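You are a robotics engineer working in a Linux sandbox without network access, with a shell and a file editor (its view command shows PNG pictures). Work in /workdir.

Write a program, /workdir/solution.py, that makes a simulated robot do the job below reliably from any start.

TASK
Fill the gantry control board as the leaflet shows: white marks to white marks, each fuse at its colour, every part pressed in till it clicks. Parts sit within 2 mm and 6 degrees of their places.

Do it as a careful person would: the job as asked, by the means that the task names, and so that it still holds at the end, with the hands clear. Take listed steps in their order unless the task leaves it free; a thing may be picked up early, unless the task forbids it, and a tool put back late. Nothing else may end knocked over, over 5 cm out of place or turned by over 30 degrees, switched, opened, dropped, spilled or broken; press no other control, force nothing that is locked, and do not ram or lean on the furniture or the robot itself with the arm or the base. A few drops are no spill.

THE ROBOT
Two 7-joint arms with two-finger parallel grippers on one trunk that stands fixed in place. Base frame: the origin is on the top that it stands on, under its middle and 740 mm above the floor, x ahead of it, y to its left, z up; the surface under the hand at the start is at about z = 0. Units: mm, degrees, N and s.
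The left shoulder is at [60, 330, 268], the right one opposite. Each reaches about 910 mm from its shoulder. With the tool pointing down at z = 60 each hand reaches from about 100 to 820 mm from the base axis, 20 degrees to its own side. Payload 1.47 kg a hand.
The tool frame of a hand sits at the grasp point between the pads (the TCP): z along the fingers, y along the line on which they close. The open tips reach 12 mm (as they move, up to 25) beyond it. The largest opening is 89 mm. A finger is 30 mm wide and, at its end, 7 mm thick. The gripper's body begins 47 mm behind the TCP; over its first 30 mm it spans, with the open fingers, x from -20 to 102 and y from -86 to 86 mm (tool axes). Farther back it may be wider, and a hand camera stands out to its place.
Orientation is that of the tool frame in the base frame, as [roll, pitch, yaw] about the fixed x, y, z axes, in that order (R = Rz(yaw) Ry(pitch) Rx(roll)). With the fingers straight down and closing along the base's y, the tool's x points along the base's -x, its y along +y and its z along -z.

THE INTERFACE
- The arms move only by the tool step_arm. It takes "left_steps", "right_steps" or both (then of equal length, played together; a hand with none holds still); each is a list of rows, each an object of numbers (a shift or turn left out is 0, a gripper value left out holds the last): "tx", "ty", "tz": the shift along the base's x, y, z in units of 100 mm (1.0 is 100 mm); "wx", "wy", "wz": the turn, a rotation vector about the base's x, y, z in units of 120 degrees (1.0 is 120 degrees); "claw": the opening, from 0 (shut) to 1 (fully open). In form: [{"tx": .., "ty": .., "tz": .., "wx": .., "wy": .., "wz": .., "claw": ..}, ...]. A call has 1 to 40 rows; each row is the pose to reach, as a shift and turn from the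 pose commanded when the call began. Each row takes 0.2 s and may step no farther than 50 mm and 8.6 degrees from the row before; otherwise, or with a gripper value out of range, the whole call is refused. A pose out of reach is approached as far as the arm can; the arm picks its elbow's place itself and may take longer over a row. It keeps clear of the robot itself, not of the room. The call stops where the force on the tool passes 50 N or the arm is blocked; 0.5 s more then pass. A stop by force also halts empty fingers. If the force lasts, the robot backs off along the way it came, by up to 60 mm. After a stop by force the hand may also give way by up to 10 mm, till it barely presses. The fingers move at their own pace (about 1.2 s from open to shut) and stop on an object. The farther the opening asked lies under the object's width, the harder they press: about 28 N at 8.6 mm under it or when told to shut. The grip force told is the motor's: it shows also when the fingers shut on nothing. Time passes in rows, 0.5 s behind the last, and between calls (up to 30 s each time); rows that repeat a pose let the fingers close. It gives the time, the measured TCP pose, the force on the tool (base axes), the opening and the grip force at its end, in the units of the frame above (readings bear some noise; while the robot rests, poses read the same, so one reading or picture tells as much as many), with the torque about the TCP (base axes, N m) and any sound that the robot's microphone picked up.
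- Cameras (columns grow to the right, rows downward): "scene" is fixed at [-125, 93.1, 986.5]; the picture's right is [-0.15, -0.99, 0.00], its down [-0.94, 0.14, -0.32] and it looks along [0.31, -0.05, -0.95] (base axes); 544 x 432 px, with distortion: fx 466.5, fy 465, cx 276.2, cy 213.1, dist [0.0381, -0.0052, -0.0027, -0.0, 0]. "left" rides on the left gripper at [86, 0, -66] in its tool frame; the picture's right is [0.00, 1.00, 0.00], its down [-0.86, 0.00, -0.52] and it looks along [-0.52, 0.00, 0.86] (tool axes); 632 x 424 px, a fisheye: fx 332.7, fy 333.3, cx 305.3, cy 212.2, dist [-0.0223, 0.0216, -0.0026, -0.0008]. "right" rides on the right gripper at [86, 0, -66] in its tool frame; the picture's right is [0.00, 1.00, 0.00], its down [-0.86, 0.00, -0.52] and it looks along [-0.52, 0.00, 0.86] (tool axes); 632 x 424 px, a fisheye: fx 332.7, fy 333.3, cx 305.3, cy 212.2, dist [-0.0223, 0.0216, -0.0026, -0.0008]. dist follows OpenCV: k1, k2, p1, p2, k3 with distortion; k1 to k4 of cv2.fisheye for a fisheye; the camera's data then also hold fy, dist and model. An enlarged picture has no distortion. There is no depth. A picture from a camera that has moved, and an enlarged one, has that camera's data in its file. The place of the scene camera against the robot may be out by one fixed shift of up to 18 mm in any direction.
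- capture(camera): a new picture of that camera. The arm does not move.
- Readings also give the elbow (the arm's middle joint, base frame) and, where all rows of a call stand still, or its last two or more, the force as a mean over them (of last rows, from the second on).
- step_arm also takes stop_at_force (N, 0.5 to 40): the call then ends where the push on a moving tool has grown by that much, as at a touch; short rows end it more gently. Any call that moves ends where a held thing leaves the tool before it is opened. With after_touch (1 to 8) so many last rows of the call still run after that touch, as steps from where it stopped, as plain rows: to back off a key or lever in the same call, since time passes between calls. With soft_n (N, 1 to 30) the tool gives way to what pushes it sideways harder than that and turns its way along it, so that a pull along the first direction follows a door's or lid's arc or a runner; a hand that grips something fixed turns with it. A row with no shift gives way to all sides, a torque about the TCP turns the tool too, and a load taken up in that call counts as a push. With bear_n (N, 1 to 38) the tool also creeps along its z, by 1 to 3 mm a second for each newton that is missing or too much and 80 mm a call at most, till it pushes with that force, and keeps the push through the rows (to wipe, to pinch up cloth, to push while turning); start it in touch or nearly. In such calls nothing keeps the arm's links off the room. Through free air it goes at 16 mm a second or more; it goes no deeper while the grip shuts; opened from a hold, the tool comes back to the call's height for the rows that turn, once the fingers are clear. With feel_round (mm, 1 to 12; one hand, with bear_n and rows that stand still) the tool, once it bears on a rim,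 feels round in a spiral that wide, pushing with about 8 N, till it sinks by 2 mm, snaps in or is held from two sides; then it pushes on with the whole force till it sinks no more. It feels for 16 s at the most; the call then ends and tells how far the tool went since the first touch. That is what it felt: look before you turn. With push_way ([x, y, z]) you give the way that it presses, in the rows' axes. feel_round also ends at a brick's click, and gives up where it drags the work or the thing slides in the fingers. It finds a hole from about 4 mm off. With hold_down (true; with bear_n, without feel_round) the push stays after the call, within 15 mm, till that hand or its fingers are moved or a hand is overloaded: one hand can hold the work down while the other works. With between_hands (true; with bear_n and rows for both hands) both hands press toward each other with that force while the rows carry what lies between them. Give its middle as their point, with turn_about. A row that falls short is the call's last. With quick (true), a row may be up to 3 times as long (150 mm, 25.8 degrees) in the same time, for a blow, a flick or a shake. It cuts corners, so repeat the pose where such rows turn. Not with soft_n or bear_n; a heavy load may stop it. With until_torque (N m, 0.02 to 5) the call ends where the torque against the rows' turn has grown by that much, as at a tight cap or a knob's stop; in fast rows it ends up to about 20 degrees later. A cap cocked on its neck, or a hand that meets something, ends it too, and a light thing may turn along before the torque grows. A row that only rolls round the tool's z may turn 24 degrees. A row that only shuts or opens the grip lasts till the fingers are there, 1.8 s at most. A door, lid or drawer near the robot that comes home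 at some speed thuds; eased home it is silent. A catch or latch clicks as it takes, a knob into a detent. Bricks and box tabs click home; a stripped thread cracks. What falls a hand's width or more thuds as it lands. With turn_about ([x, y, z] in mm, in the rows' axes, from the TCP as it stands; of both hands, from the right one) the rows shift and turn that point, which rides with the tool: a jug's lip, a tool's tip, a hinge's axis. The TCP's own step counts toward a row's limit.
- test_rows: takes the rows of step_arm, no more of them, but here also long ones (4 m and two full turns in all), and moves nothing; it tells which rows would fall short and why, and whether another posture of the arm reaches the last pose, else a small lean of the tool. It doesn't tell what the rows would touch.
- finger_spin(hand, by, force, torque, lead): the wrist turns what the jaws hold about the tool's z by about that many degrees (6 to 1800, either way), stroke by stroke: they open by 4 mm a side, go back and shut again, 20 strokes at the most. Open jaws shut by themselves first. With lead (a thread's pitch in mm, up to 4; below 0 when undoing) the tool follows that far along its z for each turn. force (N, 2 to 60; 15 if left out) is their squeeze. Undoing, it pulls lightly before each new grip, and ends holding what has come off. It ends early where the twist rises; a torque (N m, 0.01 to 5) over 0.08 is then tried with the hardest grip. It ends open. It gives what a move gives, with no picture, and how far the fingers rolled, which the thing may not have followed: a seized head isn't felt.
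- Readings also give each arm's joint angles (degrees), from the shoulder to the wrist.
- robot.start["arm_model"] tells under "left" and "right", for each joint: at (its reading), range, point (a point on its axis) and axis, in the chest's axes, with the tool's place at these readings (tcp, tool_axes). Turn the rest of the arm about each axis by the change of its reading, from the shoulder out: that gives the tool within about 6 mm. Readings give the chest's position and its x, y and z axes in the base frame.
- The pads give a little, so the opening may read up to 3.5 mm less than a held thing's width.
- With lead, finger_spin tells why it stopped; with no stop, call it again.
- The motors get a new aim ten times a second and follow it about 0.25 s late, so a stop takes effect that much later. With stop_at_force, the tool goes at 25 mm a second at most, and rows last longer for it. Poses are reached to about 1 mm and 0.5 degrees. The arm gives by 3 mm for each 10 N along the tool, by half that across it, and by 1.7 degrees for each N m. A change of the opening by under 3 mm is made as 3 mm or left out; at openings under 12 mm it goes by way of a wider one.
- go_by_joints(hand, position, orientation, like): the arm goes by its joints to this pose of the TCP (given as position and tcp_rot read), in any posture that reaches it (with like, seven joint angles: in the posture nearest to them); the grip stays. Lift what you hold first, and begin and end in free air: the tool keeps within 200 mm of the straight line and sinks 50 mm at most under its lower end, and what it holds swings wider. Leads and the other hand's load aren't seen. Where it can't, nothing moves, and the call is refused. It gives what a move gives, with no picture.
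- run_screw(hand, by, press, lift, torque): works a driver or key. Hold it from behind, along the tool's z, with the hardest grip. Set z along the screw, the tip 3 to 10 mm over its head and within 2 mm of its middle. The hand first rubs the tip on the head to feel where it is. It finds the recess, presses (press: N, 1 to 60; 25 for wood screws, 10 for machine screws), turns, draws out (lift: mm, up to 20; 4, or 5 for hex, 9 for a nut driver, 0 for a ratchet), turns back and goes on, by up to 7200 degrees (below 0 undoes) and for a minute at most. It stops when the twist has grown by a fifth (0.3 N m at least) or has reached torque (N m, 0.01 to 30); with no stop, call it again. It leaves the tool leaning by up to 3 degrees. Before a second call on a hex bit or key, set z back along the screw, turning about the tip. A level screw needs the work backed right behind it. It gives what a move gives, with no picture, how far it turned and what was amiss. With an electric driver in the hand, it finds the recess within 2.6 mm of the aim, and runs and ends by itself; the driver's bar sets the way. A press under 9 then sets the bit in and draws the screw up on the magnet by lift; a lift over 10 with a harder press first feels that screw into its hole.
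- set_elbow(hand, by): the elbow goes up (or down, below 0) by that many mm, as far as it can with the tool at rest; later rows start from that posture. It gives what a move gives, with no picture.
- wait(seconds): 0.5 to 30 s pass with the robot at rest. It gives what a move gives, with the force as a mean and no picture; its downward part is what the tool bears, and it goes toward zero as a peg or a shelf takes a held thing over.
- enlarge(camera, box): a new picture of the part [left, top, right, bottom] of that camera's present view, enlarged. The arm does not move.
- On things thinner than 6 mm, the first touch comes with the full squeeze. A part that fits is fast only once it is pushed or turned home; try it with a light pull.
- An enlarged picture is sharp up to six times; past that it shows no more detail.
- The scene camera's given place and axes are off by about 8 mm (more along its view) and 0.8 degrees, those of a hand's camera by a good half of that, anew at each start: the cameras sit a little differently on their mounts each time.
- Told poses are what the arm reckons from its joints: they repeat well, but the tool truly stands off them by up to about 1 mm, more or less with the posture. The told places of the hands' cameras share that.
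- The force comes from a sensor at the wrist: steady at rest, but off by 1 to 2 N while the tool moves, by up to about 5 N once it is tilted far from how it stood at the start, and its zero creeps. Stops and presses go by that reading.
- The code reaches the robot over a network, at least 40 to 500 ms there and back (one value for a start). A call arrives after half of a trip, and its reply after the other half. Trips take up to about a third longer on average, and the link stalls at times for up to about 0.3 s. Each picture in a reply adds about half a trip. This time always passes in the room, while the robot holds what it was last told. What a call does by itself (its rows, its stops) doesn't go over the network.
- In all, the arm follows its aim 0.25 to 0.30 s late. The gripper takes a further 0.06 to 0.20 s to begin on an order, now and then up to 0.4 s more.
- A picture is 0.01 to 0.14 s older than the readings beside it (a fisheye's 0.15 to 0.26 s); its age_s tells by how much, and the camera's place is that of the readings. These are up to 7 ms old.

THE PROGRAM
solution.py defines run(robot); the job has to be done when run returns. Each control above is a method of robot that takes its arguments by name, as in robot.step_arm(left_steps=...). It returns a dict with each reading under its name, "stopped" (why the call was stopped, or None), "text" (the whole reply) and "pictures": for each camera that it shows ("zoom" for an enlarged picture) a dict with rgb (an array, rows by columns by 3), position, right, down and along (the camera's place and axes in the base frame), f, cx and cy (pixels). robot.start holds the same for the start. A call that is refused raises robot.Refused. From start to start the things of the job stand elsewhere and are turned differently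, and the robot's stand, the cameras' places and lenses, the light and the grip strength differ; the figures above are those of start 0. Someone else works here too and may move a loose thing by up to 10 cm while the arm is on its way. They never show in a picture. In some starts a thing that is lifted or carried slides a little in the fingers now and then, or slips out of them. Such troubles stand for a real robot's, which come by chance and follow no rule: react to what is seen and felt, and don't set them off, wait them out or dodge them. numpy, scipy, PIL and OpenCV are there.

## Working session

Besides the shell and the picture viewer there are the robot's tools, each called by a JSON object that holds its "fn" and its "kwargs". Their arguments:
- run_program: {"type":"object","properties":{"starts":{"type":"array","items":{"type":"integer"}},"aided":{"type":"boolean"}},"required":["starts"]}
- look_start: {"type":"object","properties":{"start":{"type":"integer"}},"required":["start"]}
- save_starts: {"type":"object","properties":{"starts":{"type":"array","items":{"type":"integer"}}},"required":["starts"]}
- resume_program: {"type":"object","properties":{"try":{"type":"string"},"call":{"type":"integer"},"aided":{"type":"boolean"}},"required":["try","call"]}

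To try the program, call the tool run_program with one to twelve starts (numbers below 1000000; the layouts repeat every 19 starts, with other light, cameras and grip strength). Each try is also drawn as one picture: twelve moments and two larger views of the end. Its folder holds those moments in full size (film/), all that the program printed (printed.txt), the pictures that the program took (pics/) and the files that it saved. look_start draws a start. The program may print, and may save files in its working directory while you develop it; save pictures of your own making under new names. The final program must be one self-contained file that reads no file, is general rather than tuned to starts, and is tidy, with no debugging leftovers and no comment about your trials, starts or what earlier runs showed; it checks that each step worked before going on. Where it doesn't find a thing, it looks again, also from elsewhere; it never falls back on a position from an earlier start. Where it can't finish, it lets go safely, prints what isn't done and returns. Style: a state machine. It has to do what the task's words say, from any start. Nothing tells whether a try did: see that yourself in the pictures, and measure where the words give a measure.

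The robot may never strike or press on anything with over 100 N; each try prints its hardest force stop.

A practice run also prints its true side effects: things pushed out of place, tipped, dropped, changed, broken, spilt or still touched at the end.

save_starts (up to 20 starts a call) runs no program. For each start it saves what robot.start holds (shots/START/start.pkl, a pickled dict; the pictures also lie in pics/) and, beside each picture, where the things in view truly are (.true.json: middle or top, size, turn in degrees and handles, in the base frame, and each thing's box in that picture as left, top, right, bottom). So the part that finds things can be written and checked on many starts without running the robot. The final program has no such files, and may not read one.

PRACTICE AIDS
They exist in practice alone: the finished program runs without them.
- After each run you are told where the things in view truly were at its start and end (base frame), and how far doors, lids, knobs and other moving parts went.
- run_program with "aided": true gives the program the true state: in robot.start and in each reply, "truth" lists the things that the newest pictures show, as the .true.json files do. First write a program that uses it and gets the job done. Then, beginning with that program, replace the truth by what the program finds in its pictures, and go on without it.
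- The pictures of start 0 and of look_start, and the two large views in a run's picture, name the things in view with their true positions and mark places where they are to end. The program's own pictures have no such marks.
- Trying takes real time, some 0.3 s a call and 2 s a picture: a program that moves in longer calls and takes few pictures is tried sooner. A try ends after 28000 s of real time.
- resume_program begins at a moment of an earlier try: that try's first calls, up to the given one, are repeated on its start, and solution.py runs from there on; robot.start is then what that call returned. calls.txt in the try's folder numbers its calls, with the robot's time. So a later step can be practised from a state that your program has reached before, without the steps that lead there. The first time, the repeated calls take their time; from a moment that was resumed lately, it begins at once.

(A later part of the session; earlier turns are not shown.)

```bash
cd /workdir; cat src/j_*.py
```

```text
# ------------------------------------------------------------------ grasps

STANDOFF = 26.0
LEAST_CONTACT, LEAST_SEATING_CONTACT = 11.0, 30.0
MOST_SEATING_LEAN = 27.0
# The room round a part as a grasp is tried: how much wider than the part the fingers
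# open, how far they stay from other things, and what that costs.
ROOMS = ((13.0, 3.0, 0.0), (9.0, 2.0, 0.7), (6.0, 0.8, 2.0))


@dataclass(eq=False)
class Grasp:
    """A hold with the tool's pose and the held face's points, both in the part's frame."""
    hold: Hold
    tool: np.ndarray
    face: np.ndarray
    cost: float
    opening: float = 0.0

    def contact(self):
        """The area on which a pad bears."""
        x, _, z = apply(inverse(self.tool), self.face).T
        beyond = np.maximum(np.c_[np.abs(x) - PAD_HALF_WIDTH, z - tip_reach(self.hold.width)] + 3, 0)
        return self.hold.area * (np.linalg.norm(beyond, axis=1) < 3).mean()

    def squared(self, kind):
        """The grasp with the pads flat on the held faces and those midway between them."""
        on_sleeve = kind.round and not self.hold.spare
        across = unit(self.tool[:3, 1] * ((1, 1, 0) if on_sleeve else np.eye(3)[self.hold.axis]))
        position = self.tool[:3, 3] + across * (across @ (self.hold.middle - self.tool[:3, 3]))
        along = unit(np.cross(self.tool[:3, 0], across))
        face = apply(turn(Z, heading(across) - 90), self.hold.points) if on_sleeve else self.face
        return replace(self, tool=axes(np.cross(across, along), along, position), face=face)

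    def boxes(self, opening=None):
        """The room that the hand takes as it opens and shuts, in the tool's frame."""
        opening = opening or self.opening
        return np.vstack([finger_boxes(self.hold.width, opening), palm_boxes(opening)])


def approaches(kind, way, tilts, slides):
    """Grasps with the fingers pointing about this way (in the part's frame) and their
    tips just level with the held faces; the plainest first."""
    grasps = []
    for hold in kind.holds:
        rolls = (0,) if not kind.round else range(0, 180, 15) if abs(way[2]) > 0.9 else (heading(way),)
        for roll, side, tilt in itertools.product(rolls, (1, -1), tilts):
            across, face = side * turn(Z, roll)[:3, hold.axis], apply(turn(Z, roll), hold.points)
            along = apply(turn(across, tilt), unit(way - (way @ across) * across))
            if along @ way > 0.55:
                tool = axes(np.cross(across, along), along, hold.middle)
                side_reach, _, top = apply(inverse(tool), face).min(0) / 0.92
                cost = (np.degrees(np.arccos(min(along @ way, 1))) / 22) ** 2 + 1.5 * hold.spare
                grasps += [Grasp(hold, tool @ shift(slide, 0, top - tip_reach(hold.width)), face, cost + abs(slide) / 15)
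                           for slide in slides if abs(slide) + side_reach < PAD_HALF_WIDTH - 2]
    return sorted(grasps, key=lambda grasp: grasp.cost)


def sunk(kind, grasp, opening, obstacles, clearance):
    """An approach taken as deep as the obstacles (in the part's frame) let it go, or None."""
    hand, fingers = grasp.boxes(opening), finger_boxes(grasp.hold.width + 1, opening)

    def free(depth):
        tool = grasp.tool @ shift(z=depth)
        return (least_gap(posed(tool, hand), obstacles, 5) > clearance
                and (kind.round or box_gaps(posed(tool, fingers), kind.shape.boxes).min() > 0.4))

    extent = np.ptp(apply(inverse(grasp.tool), grasp.face)[:, 2]) / 0.92
    depth = wanted = deepest = min(kind.grip_depth, extent + (4 if kind.round else 2))
    if not free(wanted):
        depth = 2.0
        if not free(depth):
            return None
        for _ in range(5):
            middle = (depth + deepest) / 2
            depth, deepest = (middle, deepest) if free(middle) else (depth, middle)
    grasp = Grasp(grasp.hold, grasp.tool @ shift(z=depth), grasp.face, grasp.cost, opening)
    if grasp.contact() < LEAST_CONTACT:
        return None
    grasp.cost += 30 / grasp.contact() + 4 * (1 - depth / wanted) ** 2
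    return grasp


def widened(boxes, margin):
    """The boxes, grown sideways but not upward."""
    boxes = boxes.copy()
    boxes[:, 3:6] += margin * np.sqrt(np.maximum(1 - boxes[:, 12:15] ** 2, 0))
    return boxes


@dataclass(eq=False)
class Move:
    """A hand's pose with the joint angles for it, and the cost of the way that it belongs to."""
    cost: float
    hand: str
    pose: np.ndarray
    joints: np.ndarray
    grasp: Grasp = None


def cheapest(moves):
    return min((move for move in moves if move), key=lambda move: move.cost, default=None)


class Planner:
    """Chooses how a part gets from where it lies into its socket."""

    PASSING, SETTING_DOWN = 2.5, 9.0

    def __init__(self, mover):
        self.mover, self.rig, self.bench = mover, mover.rig, mover.bench
        self.barred = []

    def bar(self, move, within=5.0):
        """Keep off a move that turned out not to work, and off those within some mm of it."""
        self.barred.append((move, within))

    def move(self, hand, pose, grasp=None):
        """The move to a pose while the other arm is parked, or None."""
        if any(hand == move.hand and (np.array(gap(pose, move.pose)) < (within, 9)).all() for move, within in self.barred):
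            return None
        posture = self.mover.posture(hand, pose, hand_boxes(grasp.opening if grasp else 0))
        stretch = max(0, norm((pose[:3, 3] - self.rig.arms[hand].foot)[:2]) - 420) / 400
        return posture and Move(posture[1] + stretch, hand, pose, posture[0], grasp)

    def seating(self, hand, grasp, socket, obstacles):
        """The move that seats a part which is held like this, or None."""
        tilt, moves = lean(-grasp.tool[:3, 2]), []
        if tilt > MOST_SEATING_LEAN or grasp.hold.spare or grasp.contact() < LEAST_SEATING_CONTACT:
            return None
        for half_turn in socket.kind.turns:
            pose = self.bench.board @ socket.seat @ turn(Z, half_turn) @ grasp.tool
            if least_gap(posed(pose, grasp.boxes(grasp.hold.width + 7)), obstacles, 5) > 0.3:
                moves.append(self.move(hand, pose, grasp))
        move = cheapest(moves)
        if move:
            stripe_hidden = socket.kind.round * (np.degrees(np.arccos(np.clip(-grasp.tool[1, 0], -1, 1))) / 35) ** 2
            off_centre = max(0, norm(apply(grasp.tool, tip_reach(grasp.hold.width) * Z)[:2]) - 7)
            move.cost += (tilt / 15) ** 2 + (45 / grasp.contact()) ** 2 + (off_centre / 8) ** 2 + stripe_hidden
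        return move

    def takings(self, giver, given, socket, obstacles):
        """The grasps with which the other hand could take a part over and seat it; the best first."""
        kind, grasps = socket.kind, []
        giving = np.vstack([posed(given.tool @ shift(z=-back), given.boxes(given.hold.width + 9)) for back in (0, STANDOFF)])
        for grasp in approaches(kind, -Z, (0, -12, 12), (0, -6, 6)):
            if grasps and grasp.cost > min(found.cost for found in grasps) + 0.5:
                break
            grasp = not grasp.hold.spare and sunk(kind, grasp, grasp.hold.width + 11, giving, 2.5)
            if grasp and least_gap(posed(grasp.tool @ shift(z=-STANDOFF), grasp.boxes()), giving, 9) > 6:
                seating = self.seating(OTHER[giver], grasp, socket, obstacles)
                if seating:
                    grasp.cost += seating.cost
                    grasps.append(grasp)
        return sorted(grasps, key=lambda grasp: grasp.cost)

    def onward_cost(self, hand, grasp, socket, obstacles):
        """What it takes to get a part that is held like this into its socket; with no socket, out of the way."""
        if not socket:
            return self.SETTING_DOWN
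        seating = self.seating(hand, grasp, socket, obstacles)
        if seating:
            return min(seating.cost, self.SETTING_DOWN)
        takings = lean(-grasp.tool[:3, 2]) > 40 and self.takings(hand, grasp, socket, obstacles)
        return min(self.PASSING + takings[0].cost, self.SETTING_DOWN) if takings else self.SETTING_DOWN

    def picking(self, part, socket):
        """The best move to take a loose part, or None."""
        obstacles, best = self.bench.obstacles(part), None
        near = obstacles[point_gaps(part.middle[None], obstacles)[0] < 200]
        around = [posed(inverse(part.pose), widened(near, margin)) for _, margin, _ in ROOMS]
        least_onward = self.SETTING_DOWN if not socket else self.PASSING + 0.5 if lean(part.pose[:3, 2]) > 75 else 0.0
        for approach in approaches(part.kind, -part.pose[2, :3], (0, -12, 12, -24, 24, -36, 36, -48, 48),
                                   (0, -6, 6, -12, 12, -17.5, 17.5, -22, 22)):
            if best and approach.cost + least_onward > best.cost - 0.5:
                break
            grasps = []
            for (wider, _, cost), boxes in zip(ROOMS, around):
                if not grasps or grasps[-1].cost > approach.cost + cost + 1.5:
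                    grasp = sunk(part.kind, approach, approach.hold.width + wider, boxes, 0.4)
                    if grasp:
                        grasp.cost += cost
                        grasps.append(grasp)
            grasp = cheapest(grasps)
            for hand in HANDS if grasp else ():
                move = self.move(hand, part.pose @ grasp.tool, grasp)
                if move and not (best and move.cost + grasp.cost + least_onward > best.cost):
                    move.cost += grasp.cost + self.onward_cost(hand, grasp, socket, obstacles)
                    best = cheapest([best, move])
        return best

    def meeting(self, giver, given, taken):
        """The giver's and the taker's moves for passing a part from one grasp to the other, or None."""
        taker, obstacles, options = OTHER[giver], self.bench.obstacles(), []
        inward, to_giver = {hand: -SIDE[hand] * Y for hand in HANDS}, inverse(taken.tool) @ given.tool
        for tilt, swivel, roll in itertools.product(range(0, 91, 15), (0, -25, 25), range(0, 360, 15)):
            taking = turn(Z, swivel) @ turn(np.cross(inward[taker], Z), tilt) @ axes(level(roll), -Z)
            ways = {taker: taking[:3, 2], giver: (taking @ to_giver)[:3, 2]}
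            if ways[giver][2] < 0.2 and (tilt or not swivel):
                options.append((sum(norm(ways[hand] - unit(inward[hand] - Z + 0.2 * X)) ** 2 for hand in HANDS), taking))
        places = [np.array([x, y, z]) for x, z in ((290, 105), (290, 150), (260, 210)) for y in (0, -60, -120)]
        risks = [place[2] / 100 + abs(place[1]) / 150 + max(0, 1.5 - self.bench.off_board(place) / 40) for place in places]
        best = None
        for count, (cost, taking) in enumerate(sorted(options, key=lambda option: option[0])):
            for risk, place in sorted(zip(risks, places), key=lambda option: option[0]):
                if best and (2 * cost + risk > best[0] - 0.5 or count > 40):
                    break
                poses = {taker: placed(taking, place), giver: placed(taking, place) @ to_giver}
                bodies = {taker: taken.boxes(), giver: given.boxes(given.hold.width + 9)}
                if all(least_gap(posed(poses[hand], bodies[hand]), obstacles) > Mover.AIR + 3 for hand in HANDS):
                    moves = [self.move(giver, poses[giver], given), self.move(taker, poses[taker], taken)]
                    if all(moves) and self.mover.room_between(
                            giver, moves[0].joints, bodies[giver], moves[1].joints, bodies[taker]) > Mover.AIR:
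                        total = 2 * cost + risk + sum(move.cost for move in moves)
                        best = min(best or (np.inf,), (total, *moves), key=lambda option: option[0])
        return best and best[1:]

    def setting_down(self, hand, kind, grasp):
        """The move that lays a held part on a free spot of the table, or None."""
        obstacles, rests, moves = self.bench.obstacles(), [], []
        ups = [unit(-grasp.tool[:3, 2] * (1, 1, 0) + 1e-6 * X)] if kind.round else [X, -X, Y, -Y, Z, -Z]
        for up in ups + [-grasp.tool[:3, 2]]:
            tilt, bottom = lean(-(tipped(up) @ grasp.tool)[:3, 2]), (kind.shape.hull @ up).min()
            hand_low = box_gaps(posed(shift(z=300) @ tipped(up) @ grasp.tool, grasp.boxes()), TABLE).min() - 300
            steady = kind.round or any(abs(up @ rest) > 0.99 for rest in kind.rests)
            rests.append(((tilt / 25) ** 2 + max(0, bottom - hand_low) + 3 * (not steady), shift(z=-min(bottom, hand_low)) @ tipped(up)))
        rest = min(rests, key=lambda option: option[0])[1]
        spots = np.array([(x, y, 40.0) for x in range(170, 460, 20) for y in range(-240, 420, 20)])
        room = point_gaps(spots * (1, 1, 0), obstacles[1:]).min(1)
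        from_foot = np.min([np.linalg.norm(spots - arm.foot, axis=1) for arm in self.rig.arms.values()], axis=0)
        cost = ((np.maximum(0, 70 - room) / 15) ** 2 + (np.maximum(0, 260 - from_foot) / 50) ** 2
                + np.linalg.norm(spots[:, :2] - (310, 60 * SIDE[hand] + 30), axis=1) / 120)
        for i in np.argsort(cost)[:30:3]:
            for yaw in range(-180, 180, 30):
                pose = shift(*spots[i, :2]) @ turn(Z, yaw) @ rest @ grasp.tool
                move = least_gap(posed(pose, grasp.boxes()), obstacles[1:]) > 8 and self.move(hand, pose, grasp)
                if move:
                    move.cost += cost[i] + abs(yaw) / 120
                    moves.append(move)
            if len(moves) > 12:
                break
        return cheapest(moves)

    def pressing(self, socket):
        """The move that sets the shut fingertips on a seated part, or None."""
        top = apply(self.bench.board @ socket.seat, (*socket.kind.holds[0].middle[:2], socket.kind.shape.high[2]))
        poses = [axes(level(yaw), -Z, top + tip_reach(0) * Z) for yaw in range(0, 360, 90)]
        obstacles = self.bench.obstacles(self.bench.seated[socket])
        return cheapest(self.move(hand, pose) for hand in HANDS for pose in poses
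                        if least_gap(posed(pose, hand_boxes(0)), obstacles) > 2)
```

```bash
cd /workdir; cat src/k_*.py src/l_*.py
```

```text
# ---------------------------------------------------------- handling parts

class Hands:
    """Takes, passes, lays down and seats one part at a time."""

    # For each try at a socket: how far toward the camera it begins, as the part's place is least sure
    # that way; the push; and how widely the part feels round for its hole.
    TRIES = ((0, 28, 3), (1.2, 28, 3), (-1.2, 34, 3), (0, 34, 5))

    def __init__(self, mover, scout, planner):
        self.mover, self.scout, self.planner = mover, scout, planner
        self.rig, self.bench = mover.rig, mover.bench
        self.hand, self.kind, self.grasp = HANDS[0], None, None

    def note_hold(self, hand, kind=None, grasp=None):
        self.hand, self.kind, self.grasp = hand, kind, grasp
        for each in HANDS:
            self.mover.held[each] = Part(kind, inverse(grasp.tool)) if grasp and each == hand else None

    def held(self):
        """The held part as it now stands in the base frame."""
        return Part(self.kind, self.rig.tool(self.hand) @ inverse(self.grasp.tool))

    def grips(self, hand, hold):
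        return max(hold.width - 4.0, 1.0) < self.rig.opening(hand) < hold.width + 1.5

    def check_hold(self):
        if not self.grips(self.hand, self.grasp.hold):
            raise Trouble(f'the {self.kind.name} has slipped in the {self.hand} hand')

    def short_of(self, move, way):
        """The hand, the pose and the joint angles of a move that is shifted some way."""
        pose = moved(move.pose, way)
        joints = self.rig.arms[move.hand].solve(pose, move.joints)
        if joints is None:
            raise Trouble(f'the {move.hand} arm has no posture for that pose')
        return move.hand, pose, joints

    def adjust(self, hand, pose):
        """Make a short, exact move."""
        self.mover.swing(hand, pose, self.rig.joints(hand))

    def rise(self, hand, height):
        """Lift a hand: straight up if it can, else backward, else by the shoulder alone."""
        for up in (height, height / 2):
            for pose in (moved(self.rig.aim[hand], up * Z), self.rig.aim[hand] @ shift(z=-up)):
                if self.rig.reaches(hand, pose):
                    return self.rig.glide(hand, pose, 10.0)
        arm, now = self.rig.arms[hand], self.rig.joints(hand)
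        joints = now - (0, height / 12, 0, 0, 0, 0, 0)
        return self.rig.swing(hand, arm.pose(joints) @ inverse(arm.pose(now)) @ self.rig.tool(hand), joints)

    def close_in(self, hand, pose, beyond=0.0):
        """Slide the open fingers round a part. A touch near the end of the way is the floor under it."""
        if not self.rig.reaches(hand, pose):
            raise Trouble(f'the {hand} hand would meet the robot')
        if self.rig.feel(hand, pose @ shift(z=beyond)):
            short = apply(inverse(self.rig.tool(hand)), pose[:3, 3])[2]
            self.adjust(hand, self.rig.tool(hand) @ shift(z=-0.7 if short < 2.5 else -STANDOFF + short))
            if short >= 2.5:
                raise Trouble(f'the {hand} fingers met something {short:.0f} mm early')
        else:
            self.rig.check_arrival(hand, pose @ shift(z=beyond), None)

    def shut_on(self, hand, part, grasp):
        """Grip a part, and give the grasp as it came about."""
        self.rig.grip(hand, 0)
        if not self.grips(hand, grasp.hold):
            width = self.rig.opening(hand)
            self.rig.grip(hand, grasp.opening)
            raise Trouble(f'the {hand} fingers shut to {width:.0f} mm and not on the {part.kind.name}')
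        astray = apply(inverse(part.pose @ grasp.tool), self.rig.tool(hand)[:3, 3])
        return replace(grasp, tool=grasp.tool @ shift(astray[0], 0, astray[2]))

    def hover(self, move):
        """Bring the open fingers over a loose part."""
        self.rig.grip(move.hand, move.grasp.opening)
        self.mover.go(*self.short_of(move, -STANDOFF * move.pose[:3, 2]))

    def sight_loose(self, hand, part):
        """The part as it shows under the hovering fingers, or None where it is gone."""
        view = self.scout.look(hand, part.middle, part.kind.shape.span + 14)
        turns = [turn(Z, quarter + a) for quarter in (0, 90, 180, 270) for a in range(-12, 13, 4)]
        seen = followed(view, self.bench.grounded(part), resting(part), turns, 7)
        return seen if (seen.worth > 0.25 and seen.support > 0.52) or (seen.worth > 0.12 and seen.support > 0.7) else None

    def pick(self, part, move):
        hand, pose = move.hand, part.pose @ move.grasp.tool
        self.adjust(hand, pose @ shift(z=-STANDOFF))
        tips = box_gaps(posed(pose, move.grasp.boxes()), TABLE).min() - self.bench.floor(part.middle)
        self.close_in(hand, pose, 2.0 if -2 < tips < 1.5 else 0.0)
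        self.note_hold(hand, part.kind, self.shut_on(hand, part, move.grasp))
        self.bench.loose.remove(part)
        self.rise(hand, 65)
        self.check_hold()

    def measure_held(self, view, play, least_support):
        """Measure how the part sits in the fingers. Tells whether it shows there as it should."""
        self.check_hold()
        self.grasp = self.grasp.squared(self.kind)
        tool = self.rig.tool(self.hand)
        seen = in_fingers(view, self.held(), tool, play)
        if seen.support > least_support:
            self.note_hold(self.hand, self.kind, replace(self.grasp, tool=inverse(seen.pose) @ tool))
        return seen.support > least_support

    def sight_held(self):
        return self.measure_held(self.scout.look(self.hand, self.held().middle, self.kind.shape.span + 8), 0.6, 0.45)

    def pass_over(self, giving, taking):
        """Pass the held part to the other hand."""
        giver, taker, grasp = giving.hand, taking.hand, taking.grasp
        self.mover.go(giver, giving.pose, giving.joints)
        self.check_hold()
        self.rig.grip(taker, grasp.opening)
        _, far, joints = self.short_of(taking, -(STANDOFF + 35) * taking.pose[:3, 2])
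        self.mover.travel(taker, far, joints)
        try:
            taken = self.take_over(taking)
        except Trouble:
            self.rig.glide(taker, far, 10.0)
            raise
        self.rig.grip(giver, self.grasp.hold.width + 9)
        self.note_hold(taker, self.kind, taken)
        self.rig.glide(giver, self.rig.aim[giver] @ shift(z=-STANDOFF - 35), 10.0)
        self.check_hold()

    def take_over(self, taking):
        """Shut the free hand on the part that the other holds out to it."""
        taker, grasp, expected = taking.hand, taking.grasp, taking.pose @ inverse(taking.grasp.tool)
        self.adjust(taker, taking.pose @ shift(z=-STANDOFF))
        part = self.held()
        view = self.scout.look(taker, part.middle, part.kind.shape.span + 10)
        view.blockers.append((finger_shape(self.rig.opening(self.hand)), self.rig.tool(self.hand)))
        part = followed(view, part, loose_in_roll(part, spring(1.0, 2.0)), [np.eye(4)], 5)
        if part.support < 0.4 or norm(part.middle - apply(expected, self.kind.shape.middle)) > (5 if part.support > 0.8 else 3):
            raise Trouble(f'the {self.kind.name} has slid in the {self.hand} hand')
        if part.kind.round:
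            roll = heading(apply(inverse(placed(part.pose, (0, 0, 0))), expected[:3, 0]))
            grasp = replace(grasp, tool=turn(Z, roll) @ grasp.tool)
        self.adjust(taker, part.pose @ grasp.tool @ shift(z=-STANDOFF))
        self.close_in(taker, part.pose @ grasp.tool)
        return self.shut_on(taker, part, grasp)

    def lay_down(self, move):
        """Lay the held part on the table, and give it as it then lies."""
        hand = self.hand
        self.mover.go(*self.short_of(move, 35 * Z))
        self.rig.feel(hand, moved(move.pose, -3 * Z))
        if self.rig.tool(hand)[2, 3] > move.pose[2, 3] + 12:
            self.rise(hand, 30)
            raise Trouble('the spot on the table is not free')
        self.bench.loose.append(self.held())
        self.let_go(10)
        return self.bench.loose[-1]

    def let_go(self, wider):
        """Open the fingers this much wider than the part, and lift them off it."""
        hand = self.hand
        self.rig.grip(hand, self.grasp.hold.width + wider)
        self.note_hold(hand)
        self.rise(hand, 35)

    def lower_and_let_go(self):
        """Set the held part down on whatever is under it."""
        tool = self.rig.tool(self.hand)
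        self.rig.feel(self.hand, moved(tool, -tool[2, 3] * Z))
        self.let_go(10)

    def sight_board(self, view, part):
        """The board's pose as a close view shows it behind a part, or None."""
        view.blockers.append((part.kind.shape, part.pose))
        fit = fit_edges([view], BOARD, self.bench.board, spring((1.5, 1.5, 0.4), (0.1, 0.1, 0.2)), (2, 1, 0.5))
        view.blockers.pop()
        return fit.pose if fit.support > 0.3 else None

    def sight_socket(self, socket, move, play=0.3, least_support=0.5):
        """The tool's pose that seats the held part, from one picture of it and the socket."""
        view = self.scout.look(self.hand, (self.held().middle + apply(self.bench.board, socket.seat[:3, 3])) / 2, 46)
        if not self.measure_held(view, play, least_support):
            raise Trouble(f'the {self.kind.name} does not show in the {self.hand} hand as it should')
        board = self.sight_board(view, self.held())
        if board is None:
            raise Trouble('the board does not show well')
        goal = min((board @ socket.seat @ turn(Z, a) @ self.grasp.tool for a in self.kind.turns),
                   key=lambda goal: gap(goal, move.pose)[1])
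        if (np.array(gap(goal, move.pose)) > (6, 10)).any():
            self.rise(self.hand, 20)
            raise Trouble(f'the {self.kind.name} has shifted in the {self.hand} hand')
        return goal

    def insert(self, socket, move):
        """Put the held part into a socket and press it. Tells whether it clicked."""
        hand, pins, play = self.hand, -self.kind.shape.low[2], 0.3
        self.mover.go(*self.short_of(move, (pins + 10) * Z))
        goal = self.sight_socket(socket, move)
        for toward, force, search in self.TRIES:
            self.adjust(hand, moved(goal, (pins + 4) * Z))
            goal, play = self.sight_socket(socket, move, play), 1.5
            self.adjust(hand, moved(goal, (pins + 2.5) * Z + toward * unit(goal[:3, 0] * (1, 1, 0))))
            if self.rig.bear(hand, force, 3, feel_round=search):
                return True
            if (self.rig.tool(hand) - goal)[2, 3] < pins / 2:
                goal = self.sight_socket(socket, replace(move, pose=goal), play, 0.2)
                if (self.rig.tool(hand) - goal)[2, 3] < pins / 2:
                    return False
            self.adjust(hand, moved(self.rig.tool(hand), 8 * Z))
        self.rise(hand, 20)
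        raise Trouble(f'the {self.kind.name} does not enter {socket.name}')

    def height_seen(self, socket):
        """How far the part in a socket stands above its seat, as the hand's camera sees it; or None."""
        part = self.bench.seated[socket]
        view = self.scout.look(self.hand, part.middle, 46, socket)
        board = self.sight_board(view, part)
        if board is None:
            return None
        seat, stiffness = board @ socket.seat, spring((0.15, 0.15, 2), (1.5, 1.5, 0.5))
        seen = max((judged([view], part.kind, fit_edges([view], part.kind.shape, seat @ shift(z=z), stiffness, (1.6, 0.9, 0.5)))
                    for z in np.arange(0, 1 - part.kind.shape.low[2], 2.0)), key=lambda found: found.worth)
        return apply(inverse(seat), seen.middle)[2] - part.kind.shape.middle[2] if seen.worth > 0.25 else None

    def heights(self, socket):
        """The same from where the hand stands and then from two other sides, wherever the part shows."""
        middle = self.bench.seated[socket].middle
        for bearings in ((), (180, 135, 225), (90, 270, 0)):
            if bearings:
                self.hand = self.scout.nearer_hand(middle)
                in_sight = works(self.mover.face, self.hand, middle, 215, (30, 40), bearings)
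            else:
                ahead = apply(inverse(self.rig.camera(self.hand)), middle)
                in_sight = norm(ahead) < 260 and lean(ahead) < 28
            height = self.height_seen(socket) if in_sight else None
            if height is not None:
                yield height

    def press_home(self, move):
        """Press a part down with the shut fingertips; the move is theirs with the part seated.
        Tells whether it clicked."""
        hand = move.hand
        self.rig.grip(hand, 0)
        self.mover.go(*self.short_of(move, 25 * Z))
        self.rig.feel(hand, move.pose)
        clicked = self.rig.bear(hand, 30, 14, soft_n=4)
        self.rig.step(hand, self.rig.rows(hand, moved(self.rig.aim[hand], 45 * Z), 10.0))
        self.rig.grip(hand, 40)
        self.hand = hand
        return clicked


# --------------------------------------------------------------- the job

@dataclass
class Effort:
    """What has been spent on the present step."""
    states: int = 0
    troubles: int = 0
    mishaps: int = 0
    misses: int = 0
    tours: int = 0
    presses: int = 0


class Job:
    """The state machine: each state is a method that gives the next state."""

    MOST = Effort(states=120, troubles=14, mishaps=3, misses=4, tours=3, presses=2)
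    MOST_REVIEWS_WITHOUT_GAIN = 3
    # How high a seated part may seem to stand, without and with a click.
    HOME = (2.0, 3.0)

    def __init__(self, robot):
        self.rig, self.bench = Rig(robot), Bench()
        self.mover = Mover(self.rig, self.bench)
        self.scout, self.planner = Scout(self.mover), Planner(self.mover)
        self.hands = Hands(self.mover, self.scout, self.planner)
        self.socket = self.part = self.move = self.taking = self.last_seen = None
        self.agenda, self.done, self.done_at_reviews = list(SOCKETS), [], []
        self.spent, self.clicked = Effort(), False

    def run(self):
        state = self.begin
        while state:
            self.spent.states += 1
            if self.spent.states == self.MOST.states:
                state = self.give_up
            elif self.spent.states == self.MOST.states + 10:
                state = self.finish
            try:
                state = state()
            except (Trouble, ArithmeticError, LookupError, ValueError, cv2.error) as trouble:
                print(f'{self.socket.name if self.socket else "Survey"}: {trouble}.')
                self.spent.troubles += 1
                state = self.give_up if self.spent.troubles == self.MOST.troubles else self.recover

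    def begin(self):
        for hand in HANDS:
            works(self.rig.glide, hand, moved(self.rig.tool(hand), max(0, 320 - self.rig.tool(hand)[2, 3]) * Z))
        return self.survey

    def survey(self):
        if self.spent.tours == self.MOST.tours:
            return self.give_up
        self.spent.tours, self.spent.misses = self.spent.tours + 1, 0
        self.scout.survey()
        return self.locate if self.socket else self.choose

    def choose(self):
        """Turn to the leaflet's next step."""
        self.socket = self.part = self.move = None
        self.spent, self.clicked = Effort(), False
        self.planner.barred.clear()
        if (self.rig.pops or not self.agenda) and self.done_at_reviews.count(len(self.done)) < self.MOST_REVIEWS_WITHOUT_GAIN:
            return self.review
        if not self.agenda:
            return self.finish
        self.socket = self.agenda.pop(0)
        return self.verify if self.socket in self.bench.seated else self.locate

    def review(self):
        """Look over the seated parts again, at the end or when one was heard to come out.
        Those that may have come loose are taken up anew, and so are the steps that failed."""
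        pops, self.rig.pops = self.rig.pops, []
        self.done_at_reviews.append(len(self.done))
        self.done = [socket for socket in self.done
                     if all(norm((self.bench.seated[socket].middle - pop)[:2]) > 70 for pop in pops)
                     and any(height < self.HOME[True] for height in self.hands.heights(socket))]
        self.agenda = [socket for socket in SOCKETS if socket not in self.done]
        return self.choose if self.agenda else self.finish

    def locate(self):
        """Choose the loose part to take next, and measure it closely unless it plainly stands upright.
        What lies close to the socket goes first, as it could not be got at later."""
        kind, self.move = self.socket.kind, None
        parts = (self.spent.mishaps < self.MOST.mishaps and self.bench.crowding(self.socket)
                 or [part for part in self.bench.loose if part.kind is kind]
                 or [part for part in self.bench.doubtful if part.kind is kind])
        if not parts or self.spent.misses >= self.MOST.misses:
            return self.survey
        self.part = max(parts, key=lambda part: (part.kind is not kind, part.worth))
        self.part = self.scout.confirmed(self.part, self.spent.mishaps > 0)
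        self.spent.misses = 0 if self.part else self.spent.misses + 1
        return self.approach if self.part else self.locate

    def search(self):
        self.spent.mishaps += 1
        self.scout.search_near(self.last_seen)
        return self.locate

    def approach(self):
        self.move = self.planner.picking(self.part, self.socket if self.part.kind is self.socket.kind else None)
        if not self.move:
            return self.make_room
        if works(self.hands.hover, self.move):
            return self.aim
        self.planner.bar(self.move, 25.0)
        return self.approach

    def make_room(self):
        """The fingers cannot get round the part, so its nearest neighbour is moved first."""
        self.planner.barred.clear()
        distances = {other: norm(other.middle - self.part.middle) for other in self.bench.loose if other is not self.part}
        if min(distances.values(), default=np.inf) > 80:
            raise Trouble(f'the fingers have no room round the {self.part.kind.name}')
        self.part = self.scout.confirmed(min(distances, key=distances.get), True)
        return self.approach if self.part else self.locate

    def aim(self):
        """Measure the part once more from the fingers' place over it."""
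        part = self.part
        seen = self.hands.sight_loose(self.move.hand, part)
        if not seen or self.spent.misses == self.MOST.misses:
            self.planner.bar(self.move)
            part.worth, self.last_seen = 0.1, part.middle
            return self.search
        distance, angle = gap(part.pose, seen.pose)
        part.pose = seen.pose
        if distance < 2.5 and angle < 12:
            return self.pick
        self.spent.misses += 1
        return self.approach

    def pick(self):
        self.hands.pick(self.part, self.move)
        return self.route

    def route(self):
        """See how the part sits in the fingers, and choose its way from there."""
        hands, obstacles, self.move = self.hands, self.bench.obstacles(), None
        shows = hands.sight_held()
        self.spent.mishaps += not shows
        if not shows or hands.kind is not self.socket.kind:
            return self.lay_down
        self.move = self.planner.seating(hands.hand, hands.grasp, self.socket, obstacles)
        if self.move:
            return self.insert
        for taken in self.planner.takings(hands.hand, hands.grasp, self.socket, obstacles)[:2]:
            self.move, self.taking = self.planner.meeting(hands.hand, hands.grasp, taken) or (None, None)
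            if self.move:
                return self.pass_over
        return self.lay_down

    def pass_over(self):
        self.hands.pass_over(self.move, self.taking)
        return self.route

    def lay_down(self):
        hands = self.hands
        self.move = self.planner.setting_down(hands.hand, hands.kind, hands.grasp)
        if not self.move:
            raise Trouble('there is no free spot on the table')
        self.part = hands.lay_down(self.move)
        return self.locate if self.spent.states < self.MOST.states else self.give_up

    def insert(self):
        self.clicked = self.hands.insert(self.socket, self.move)
        return self.release

    def release(self):
        """Leave the part in its socket."""
        self.bench.seated[self.socket] = Part(self.socket.kind, self.bench.board @ self.socket.seat)
        self.part = self.move = None
        self.spent.presses = 0
        self.hands.let_go(7)
        return self.verify

    def verify(self):
        """A part is home when it has clicked, or been pressed once more, and shows at
        the height of its seat. One that will not go home is taken for a loose one."""
        height = next(self.hands.heights(self.socket), None)
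        if height is not None and height < self.HOME[self.clicked] and (self.clicked or self.spent.presses):
            self.done.append(self.socket)
            return self.choose
        if height is not None and self.spent.presses < self.MOST.presses:
            return self.press
        self.last_seen, self.clicked = self.bench.seated.pop(self.socket).middle, False
        return self.search

    def press(self):
        self.spent.presses += 1
        self.move = self.planner.pressing(self.socket)
        if self.move:
            self.clicked |= self.hands.press_home(self.move)
        return self.verify

    def recover(self):
        """Go on from what the hands now hold."""
        hands, move, self.move = self.hands, self.move, None
        if not self.socket:
            return self.begin
        if hands.grasp and self.rig.grip(hands.hand, 0) < 1.0:
            self.last_seen = hands.held().middle
            if norm(hands.held().pose[:3, 3] - apply(self.bench.board, self.socket.seat[:3, 3])) < 20:
                return self.release
            hands.let_go(20)
            return self.search
        for hand in HANDS:
            if self.rig.tool(hand)[2, 3] < 70:
                works(hands.rise, hand, 40)
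        self.spent.mishaps += 1
        if move:
            self.planner.bar(move)
        if hands.grasp:
            return self.route if self.spent.mishaps % self.MOST.mishaps and hands.grips(hands.hand, hands.grasp.hold) else self.lay_down
        if self.part:
            self.part.worth = 0.0
        return self.verify if self.socket in self.bench.seated else self.locate

    def give_up(self):
        self.spent.states = max(self.spent.states, self.MOST.states)
        if self.hands.grasp:
            return self.lay_down
        return self.choose if self.socket else self.finish

    def finish(self):
        """Leave the hands empty and clear of the work, and tell what is not done."""
        steps = [self.hands.lower_and_let_go] if self.hands.grasp else []
        for step in steps + [partial(self.mover.park, hand) for hand in HANDS]:
            try:
                step()
            except Trouble as trouble:
                print(f'Finish: {trouble}.')
        missing = [socket.name for socket in SOCKETS if socket not in self.done]
        print('Not done: ' + ', '.join(missing) if missing else 'All parts are seated.')


def run(robot):
    Job(robot).run()
```

```bash
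cd /workdir; cat src/e_*.py src/f_*.py src/i_*.py
```

```text
# ------------------------------------------------------- the robot's body

HANDS = ('left', 'right')
OTHER = {'left': 'right', 'right': 'left'}
SIDE = {'left': 1.0, 'right': -1.0}
FULL_OPENING = 89.0
PAD_HALF_WIDTH, FINGER_THICKNESS = 15.0, 7.0
CAMERA_IN_TOOL = frame(np.column_stack([Y, unit((-0.855, 0, -0.519)), unit((-0.519, 0, 0.855))]), (86, 0, -66))
MAST = np.array([block((-110, 44), about(80), (0, 45)), block((-110, 48), about(48), (0, 100)),
                 block((-200, 0), about(48), (0, 1100))])
TABLE = block((-300, 900), about(2000), (-100, 0))[None]


def tip_reach(opening):
    """How far the fingertips stand beyond the TCP."""
    return 25.1 - 50 + np.sqrt(50 ** 2 - ((opening - 22) / 2) ** 2)


def finger_boxes(narrow, wide):
    """The room that the fingers take between two openings, in the tool's frame."""
    tip, inner, outer = tip_reach(np.clip(22, narrow, wide)), narrow / 2, wide / 2
    spans = [(about(2 * PAD_HALF_WIDTH), FINGER_THICKNESS, (tip - 41, tip)), (about(17), 13.0, (tip - 36, tip - 7))]
    return np.array([block(x, (side * inner, side * (outer + thickness)), z)
                     for x, thickness, z in spans for side in (1, -1)])


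def palm_boxes(opening):
    """The gripper above its fingers, with the camera and the wrist, in the tool's frame."""
    return np.array([block(about(28), about(opening + 36), (-48, tip_reach(opening) - 34)),
                     block(about(18), about(104 + 0.8 * opening), (-88, -24)),
                     block((-26, 33), about(104), (-100, -44)), block((-37, 37), about(104), (-150, -100)),
                     block((-58, -26), about(42), (-120, -75)), block((72, 110), about(46), (-100, -55)),
                     block((30, 85), about(14), (-128, -85))])


def finger_shape(opening):
    """What the fingers hide from a camera."""
    shape = Shape()
    for box in np.vstack([finger_boxes(opening, opening), palm_boxes(opening)[1:3]]):
        shape.box('black', *zip(box[:3] - box[3:6] - 1.0, box[:3] + box[3:6] + 1.0))
    return shape.finish(1000.0)


class Arm:
    """The kinematics of one arm, and balls that stand for its links."""

    # Each ball: the joints before it, its place when all joints read 0 (from the
    # arm's foot, y toward the robot's middle) and its radius.
    BALLS = ([(0, (0, 0, z), 73 if z < 60 else 66) for z in (10, 45, 85, 125, 160, 195)]
             + [(1, (0, y, z), 66) for y, z in ((0, 230), (-5, 270), (35, 268))]
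             + [(2, (0, 72, z), 56) for z in (262, 305, 350, 395)] + [(2, (0, 15, 430), 56)]
             + [(3, (10, 0, 495), 52), (3, (52, 0, 561), 58), (4, (45, 55, 561), 50), (4, (45, -55, 561), 50)]
             + [(4, (-25, 0, z), 48) for z in (640, 690, 740)]
             + [(5, (-25, 0, 790), 48), (5, (-25, 0, 845), 58), (5, (-25, 35, 900), 48), (5, (-25, -35, 900), 48)]
             + [(6, (-101, 0, z), 46) for z in (880, 920, 960, 1000)])

    def __init__(self, hand, start):
        model, chest = start['arm_model'][hand], np.array(start['chest position'])
        self.limits = np.array(model['range'], float)
        self.points, self.axes = np.array(model['point']) + chest, unit(model['axis'])
        links = self.links(-np.array(model['at']))
        self.tool = links[7] @ frame(squared_up(np.array(model['tool_axes']).T), np.array(model['tcp']) + chest)
        self.points = np.array([apply(link, point) for link, point in zip(links, self.points)])
        self.axes = np.array([link[:3, :3] @ axis for link, axis in zip(links, self.axes)])
        self.foot, self.side = self.points[0] * (1, 1, 0), SIDE[hand]
        self.ball_links = np.array([ball[0] for ball in self.BALLS])
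        self.ball_places = np.array([ball[1] for ball in self.BALLS]) * (1, -self.side, 1) + self.foot
        self.radii = np.array([ball[2] for ball in self.BALLS], float)

    def links(self, joints):
        links = [np.eye(4)]
        for point, axis, angle in zip(self.points, self.axes, np.radians(joints)):
            rotation = cv2.Rodrigues(axis * angle)[0]
            links.append(links[-1] @ frame(rotation, point - rotation @ point))
        return np.array(links)

    def pose(self, joints):
        return self.links(joints)[7] @ self.tool

    def balls(self, joints):
        links = self.links(joints)[self.ball_links]
        return (links[:, :3, :3] @ self.ball_places[..., None])[..., 0] + links[:, :3, 3]

    def solve(self, pose, near=None):
        """Joint angles for a tool pose, well inside their limits, or None. Without
        angles to stay near, the elbow is up and the wrist as straight as it can be."""
        if near is not None:
            return self.settle(pose, np.array(near, float), False)
        wrist = pose[:3, 3] - 220 * pose[:3, 2] - self.foot
        far = norm(wrist[:2])
        joints = np.array([-self.side * heading(wrist), (far - 330) / 8, 0, np.clip(215 - far / 4.5, 60, 170), 0, 50, 0])
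        flange = self.links(joints)[4][:3, :3].T @ pose[:3, 2]
        options = []
        for roll, bend in itertools.product(range(-120, 121, 30), range(-20, 141, 20)):
            trial = np.r_[0, 0, 0, 0, roll, bend]
            direction = turn(self.axes[4], roll)[:3, :3] @ turn(self.axes[5], bend)[:3, :3] @ self.tool[:3, 2]
            options.append((direction @ flange - abs(roll) / 3000, trial[4], trial[5]))
        joints[4:6] = max(options)[1:]
        rest = self.pose(joints)[:3, :3].T @ pose[:3, 0]
        joints[6] = heading(rest) * np.sign(self.axes[6] @ self.tool[:3, 2])
        return self.settle(pose, joints, True)

    def settle(self, pose, joints, straighten):
        ease = np.array([1, 1, 0.5, 1, 0.8, 1, 1])
        for count in range(40):
            links = self.links(joints)
            now = links[7] @ self.tool
            error = np.r_[(pose - now)[:3, 3] / 300, cv2.Rodrigues(pose[:3, :3] @ now[:3, :3].T)[0].ravel()]
            shaping = straighten and count < 8
            if norm(error) < 1e-3 and not shaping:
                inside = (joints > self.limits[:, 0] + (6, 4, 6, 8, 6, 4, 8)) & (joints < self.limits[:, 1] - (6, 4, 6, 3, 6, 4, 8))
                return joints if inside.all() else None
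            spin = (links[:7, :3, :3] @ self.axes[..., None])[..., 0]
            pivots = (links[:7, :3, :3] @ self.points[..., None])[..., 0] + links[:7, :3, 3]
            slopes = np.c_[np.cross(spin, now[:3, 3] - pivots) / 300, spin].T * ease
            wish = -np.radians(joints) * (0, 0, 0.8, 0, 0.05, 0, 0) * shaping
            step = wish + slopes.T @ np.linalg.solve(slopes @ slopes.T + 1e-4 * np.eye(6), error - slopes @ wish)
            joints = joints + np.degrees(ease * step * min(1.0, 0.5 / max(np.abs(step).max(), 1e-9)))
            if straighten:
                joints[[0, 2, 4, 6]] = wrap(joints[[0, 2, 4, 6]])
        return None


# ------------------------------------------------------------ the controls

class Trouble(Exception):
    """A step did not work as planned."""


class Refusal(Trouble):
    """The robot would not make a move."""


class Stopped(Trouble):
    """A move was cut short by a force or by a part that left the fingers."""


def works(step, *arguments):
    """Try a step that has alternatives. A move that was cut short is still a trouble."""
    try:
        step(*arguments)
    except Stopped:
        raise
    except Trouble:
        return False
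    return True


def pose_arguments(pose):
    with warnings.catch_warnings():
        warnings.simplefilter('ignore')
        angles = Rotation.from_matrix(pose[:3, :3]).as_euler('xyz', degrees=True)
    return {'position': pose[:3, 3].tolist(), 'orientation': angles.tolist()}


class Rig:
    """The robot's controls and cameras in terms of poses, and what it last reported."""

    def __init__(self, robot):
        self.robot, self.reading = robot, dict(robot.start)
        self.arms = {hand: Arm(hand, robot.start) for hand in HANDS}
        self.lenses = {hand: robot.start['pictures'][hand] for hand in HANDS}
        self.aim = {hand: self.tool(hand) for hand in HANDS}
        self.mount = {hand: inverse(self.tool(hand)) @ told_camera(self.lenses[hand]) for hand in HANDS}
        self.correction = {hand: np.eye(4) for hand in HANDS}
        self.at_rest, self.clicks, self.pops = True, 0, []

    def tool(self, hand):
        rotation = Rotation.from_euler('xyz', self.reading[hand + '_tcp_rot'], degrees=True)
        return frame(rotation.as_matrix(), self.reading[hand + '_position'])

    def camera(self, hand):
        return self.tool(hand) @ self.mount[hand] @ self.correction[hand]

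    def joints(self, hand):
        return np.array(self.reading[hand + '_joint angles'], float)

    def opening(self, hand):
        return float(self.reading[hand + '_gripper_width'])

    def call(self, control, **arguments):
        try:
            reply = getattr(self.robot, control)(**arguments)
        except self.robot.Refused as refusal:
            raise Refusal(f'{control} was refused: {refusal}') from None
        self.reading.update(reply)
        heard = str(reply.get('heard'))
        self.clicks += 'snap' in heard or 'click' in heard
        if 'pop' in heard:
            self.pops += [self.tool(hand)[:3, 3] for hand in HANDS]
        return reply

    def rest(self):
        if not self.at_rest:
            self.call('wait', seconds=0.5)
            self.at_rest = True

    def rows(self, hand, pose, pace, easing=1.0):
        """The rows of a straight way from the commanded pose, of about pace mm each; with easing they shorten."""
        start = self.aim[hand]
        way = untwist(frame(pose[:3, :3] @ start[:3, :3].T, (pose - start)[:3, 3]))
        count = int(np.clip(np.ceil(max(norm(way[:3]) / pace, easing * norm(way[3:]) / 6)), 1, 36))
        shares = 1 - np.linspace(1, 0, count + 1)[1:] ** easing
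        return [dict(zip(('tx', 'ty', 'tz', 'wx', 'wy', 'wz'), (share * way / np.repeat((100, 120), 3)).tolist()))
                for share in shares]

    def step(self, hand, rows, pose=None, **options):
        """Play rows that end at this pose. Tells why they were stopped, if they were."""
        stopped = self.call('step_arm', **{hand + '_steps': rows}, **options)['stopped']
        self.at_rest = False
        self.aim[hand] = self.tool(hand) if stopped or pose is None else pose
        return stopped

    def glide(self, hand, pose, pace=30.0):
        """Go straight to a pose through free air."""
        stopped = self.step(hand, self.rows(hand, pose, pace), pose)
        self.check_arrival(hand, pose, stopped, 8.0)

    def feel(self, hand, pose, force=4.0):
        """Go straight to a pose ever more slowly, but stop at a touch. Tells whether there was one."""
        return bool(self.step(hand, self.rows(hand, pose, 3.0, 1.6), pose, stop_at_force=force))

    def bear(self, hand, force, rows, **options):
        """Press straight down with a force for a number of rows. Tells whether something clicked."""
        clicks = self.clicks
        self.step(hand, [{'tz': 0.0}] * rows, bear_n=force, push_way=(-Z).tolist(), **options)
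        return self.clicks > clicks

    def swing(self, hand, pose, joints):
        """Go to a pose by the joints."""
        stopped = self.call('go_by_joints', hand=hand, like=joints.tolist(), **pose_arguments(pose))['stopped']
        self.at_rest, self.aim[hand] = False, pose
        self.check_arrival(hand, pose, stopped)

    def check_arrival(self, hand, pose, stopped, slack=3.0):
        distance, angle = gap(self.tool(hand), pose)
        if stopped or max(distance, angle) > 2.0:
            self.aim[hand] = self.tool(hand)
        if stopped:
            raise Stopped(f'the {hand} hand was {stopped}')
        if max(distance, angle) > slack:
            raise Trouble(f'the {hand} hand ends {distance:.0f} mm from its aim')

    def reaches(self, hand, pose):
        """Whether the robot can go straight to this pose without meeting itself."""
        reply = self.robot.test_rows(**{hand + '_steps': self.rows(hand, pose, 15.0)})
        return 'every row is in reach' in reply['text']

    def grip(self, hand, opening):
        """Open or shut the fingers, and tell how far apart they end."""
        row = {'claw': float(np.clip(opening / FULL_OPENING, 0, 1))}
        self.step(hand, [row, row], self.aim[hand])
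        return self.opening(hand)

    def pixel(self, hand, point):
        """Where a point shows in a hand's fisheye picture."""
        lens, local = self.lenses[hand], apply(inverse(self.camera(hand)), point)
        angle = np.arctan2(norm(local[:2]), local[2])
        bent = angle * (1 + np.asarray(lens['dist']) @ angle ** np.arange(2, 9, 2))
        return bent * unit(local[:2]) * (lens['f'], lens['fy']) + (lens['cx'], lens['cy'])

    def look(self, hand, point, radius):
        """An enlarged picture of what lies within a radius of a point."""
        self.rest()
        lens = self.lenses[hand]
        size = np.array(lens['rgb'].shape[1::-1])
        half = np.minimum(lens['f'] * np.arctan2(radius, norm(point - self.camera(hand)[:3, 3])), size / 2)
        middle = np.clip(self.pixel(hand, point), half, size - half)
        box = np.r_[middle - half, middle + half].round().astype(int).tolist()
        picture = self.call('enlarge', camera=hand, box=box)['pictures']['zoom']
        fingers = (finger_shape(self.opening(hand)), self.tool(hand))
        return View(picture, self.camera(hand), [fingers])


# ------------------------------------------------------------ looking round

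class Scout:
    """Takes the cameras round the table and keeps the bench up to date."""

    TILES = [(hand, np.array([x, y, 0.0])) for hand, ys in (('left', (425, 210)), ('right', (-5, -220)))
             for y, way in zip(ys, (1, -1)) for x in (130, 340, 530)[::way]]

    def __init__(self, mover):
        self.mover, self.rig, self.bench = mover, mover.rig, mover.bench
        self.mistaken, self.tours = [], 0

    def look(self, hand, point, radius, but=None):
        """A view that knows what stands in its way."""
        view = self.rig.look(hand, point, radius)
        if self.bench.leaflet is not None:
            view.blockers.append((CARD, self.bench.leaflet @ CARD_IN_LEAFLET))
        view.blockers += [(part.kind.shape, part.pose) for socket, part in self.bench.seated.items() if socket is not but]
        return view

    def overlook(self, hand, point, radius):
        """A wide view from high up, with the fingers opened out of its way."""
        if self.rig.opening(hand) < FULL_OPENING - 5:
            self.rig.grip(hand, FULL_OPENING)
        return self.look(hand, point, radius)

    def tour(self):
        """Views of the whole table: from straight above at first, from a new side each later time."""
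        slants, bearings = ((0, 15, 30), range(0, 360, 60)) if not self.tours else (
            (22, 10), [110 * self.tours + a for a in (-40, 0, 40)])
        self.tours += 1
        views = []
        for hand, spot in self.TILES:
            if works(self.mover.face, hand, spot, 430, slants, bearings, range(0, 360, 90)):
                views.append((hand, self.overlook(hand, spot, 165)))
        return views

    def calibrate_cameras(self):
        """Find how each camera sits on its hand, by looking at the board from all sides."""
        middle, views = apply(self.bench.board, BOARD.middle), []
        for hand in HANDS[::-1]:
            body, stations = self.mover.body(hand), []
            for bearing in range(0, 360, 72):
                pose = axes(level(bearing), -Z, np.r_[min(middle[0], 235), middle[1], 175] + 20 * level(bearing))
                posture = self.mover.posture(hand, pose, body)
                if posture and posture[1] < 3 and least_gap(posed(pose, body), self.bench.obstacles()) > Mover.AIR:
                    stations.append((pose, posture[0]))
            way = np.sign(self.rig.joints(hand)[6]) or 1
            for pose, joints in sorted(stations, key=lambda station: -way * station[1][6]):
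                if works(self.mover.go, hand, pose, joints):
                    views.append((hand, self.look(hand, middle, 135)))
        self.bench.board, self.rig.correction = calibrate(views, self.bench.board)

    def survey(self):
        """Find the board, the leaflet, the holder and the loose parts."""
        tour, errors = self.tour(), dict(self.rig.correction)
        views = [view for _, view in tour]
        if self.bench.leaflet is None:
            self.bench.board = find_flat(views, COARSE_BOARD)
            if self.bench.board is None:
                raise Trouble('the board is not in sight')
            self.bench.board[2, 3] = 0.0
            self.calibrate_cameras()
            for hand, view in tour:
                view.camera = view.camera @ inverse(errors[hand]) @ self.rig.correction[hand]
        leaflet = find_leaflet(views)
        if leaflet is None and self.bench.leaflet is None:
            raise Trouble('the leaflet is not in sight')
        if leaflet is not None:
            self.bench.leaflet = leaflet
            for view in views:
                view.blockers.append((CARD, leaflet @ CARD_IN_LEAFLET))
        holder = find_holder(views)
        if holder is not None:
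            self.bench.holder = holder
        self.take_stock(views)

    def chance(self, part):
        """How far a sighting is to be believed: less on the crowded board, beyond
        the own bench, and where nothing was found before."""
        misleading = self.bench.off_board(part.middle) == 0 or not -370 < part.middle[1] - self.bench.board[1, 3] < 320
        wrong = sum(part.kind is other.kind and norm((part.middle - other.middle)[:2]) < 12 for other in self.mistaken)
        return 0.6 ** (misleading + wrong)

    def take_stock(self, views, near=None):
        """Add the parts that these views show to what is known. Weak sightings, those beyond the
        number still missing and mere spots in the colour of a missing part are kept as doubtful."""
        missing = [socket.kind for socket in SOCKETS if socket not in self.bench.seated]
        seen = [part for view in views for part in find_parts(view, [kind for kind in KINDS if kind in missing], self.bench)]
        known, self.bench.loose, self.bench.doubtful = self.bench.loose, [], []
        for part in seen + known:
            part.worth *= self.chance(part) if part in seen else 0.5 if self.should_show(views, part) else 1.0
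        for part in distinct(part for part in seen + known if not self.bench.clashes(part)):
            if part.kind in missing and (part.worth > LEAST_WORTH or part in known):
                missing.remove(part.kind)
                self.bench.loose.append(part)
            elif part in seen:
                self.bench.doubtful.append(part)
        for kind in KINDS:
            self.bench.doubtful += self.guesses(views, kind, near) if kind in missing else []

    def guesses(self, views, kind, near):
        """Where a part might lie that has the look of none at rest; the nearer to a point, the likelier."""
        guesses = []
        others = [*self.bench.seated.values(), *self.bench.loose, *(part for part in self.bench.doubtful if part.kind is kind)]
        for spot, strength in (found for view in views for found in spots_of(view, kind, others)):
            guess = Part(kind, about_middle(kind.shape, np.eye(4), np.r_[spot[:2], self.bench.floor(spot) + 0.4 * kind.shape.span]))
            nearness = 1.0 if near is None else np.exp(-norm((spot - near)[:2]) / 100)
            guesses.append(replace(guess, worth=LEAST_WORTH * min(2 * strength, 1.0) * nearness * self.chance(guess) ** 2))
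        return [guess for guess in distinct(guesses)[:3] if guess.worth > 0.01]

    @staticmethod
    def should_show(views, part):
        return any(view.shows(apply(part.pose, part.kind.shape.hull), 25).all() for view in views)

    @staticmethod
    def nearer_hand(point):
        return 'left' if point[1] > 20 else 'right'

    def search_near(self, point):
        """Look over the table round a point."""
        hand = self.nearer_hand(point)
        self.mover.face(hand, point, 380)
        self.take_stock([self.overlook(hand, point, 150)], point)

    def inspect(self, part):
        """Measure a part from two sides. Gives None where it is not there."""
        hand, middle = self.nearer_hand(part.middle), part.middle
        self.mover.face(hand, middle, 215, (20, 10, 35))
        views = [self.look(hand, middle, 42)]
        first = heading(views[0].eye - middle)
        if works(self.mover.face, hand, middle, 215, (30, 42), [first + a for a in (180, 135, -135, 90, -90)]):
            views.append(self.look(hand, middle, 42))
        return measure(views, part.kind, middle, self.bench)

    def confirmed(self, part, careful):
        """A sighting made sure of and entered as a loose part. Where nothing
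        is there, the table round it is searched instead and None is given."""
        plain = not careful and part.worth > 0.45 and part.kind.rests[0] is Z and lean(part.pose[:3, 2]) < 10
        seen, trusted = part if plain else self.inspect(part), part in self.bench.loose
        (self.bench.loose if trusted else self.bench.doubtful).remove(part)
        if seen and not self.bench.clashes(seen):
            self.bench.loose.append(self.bench.grounded(seen))
            return self.bench.loose[-1]
        self.mistaken.append(part)
        if trusted:
            self.search_near(part.middle)
        return None
```

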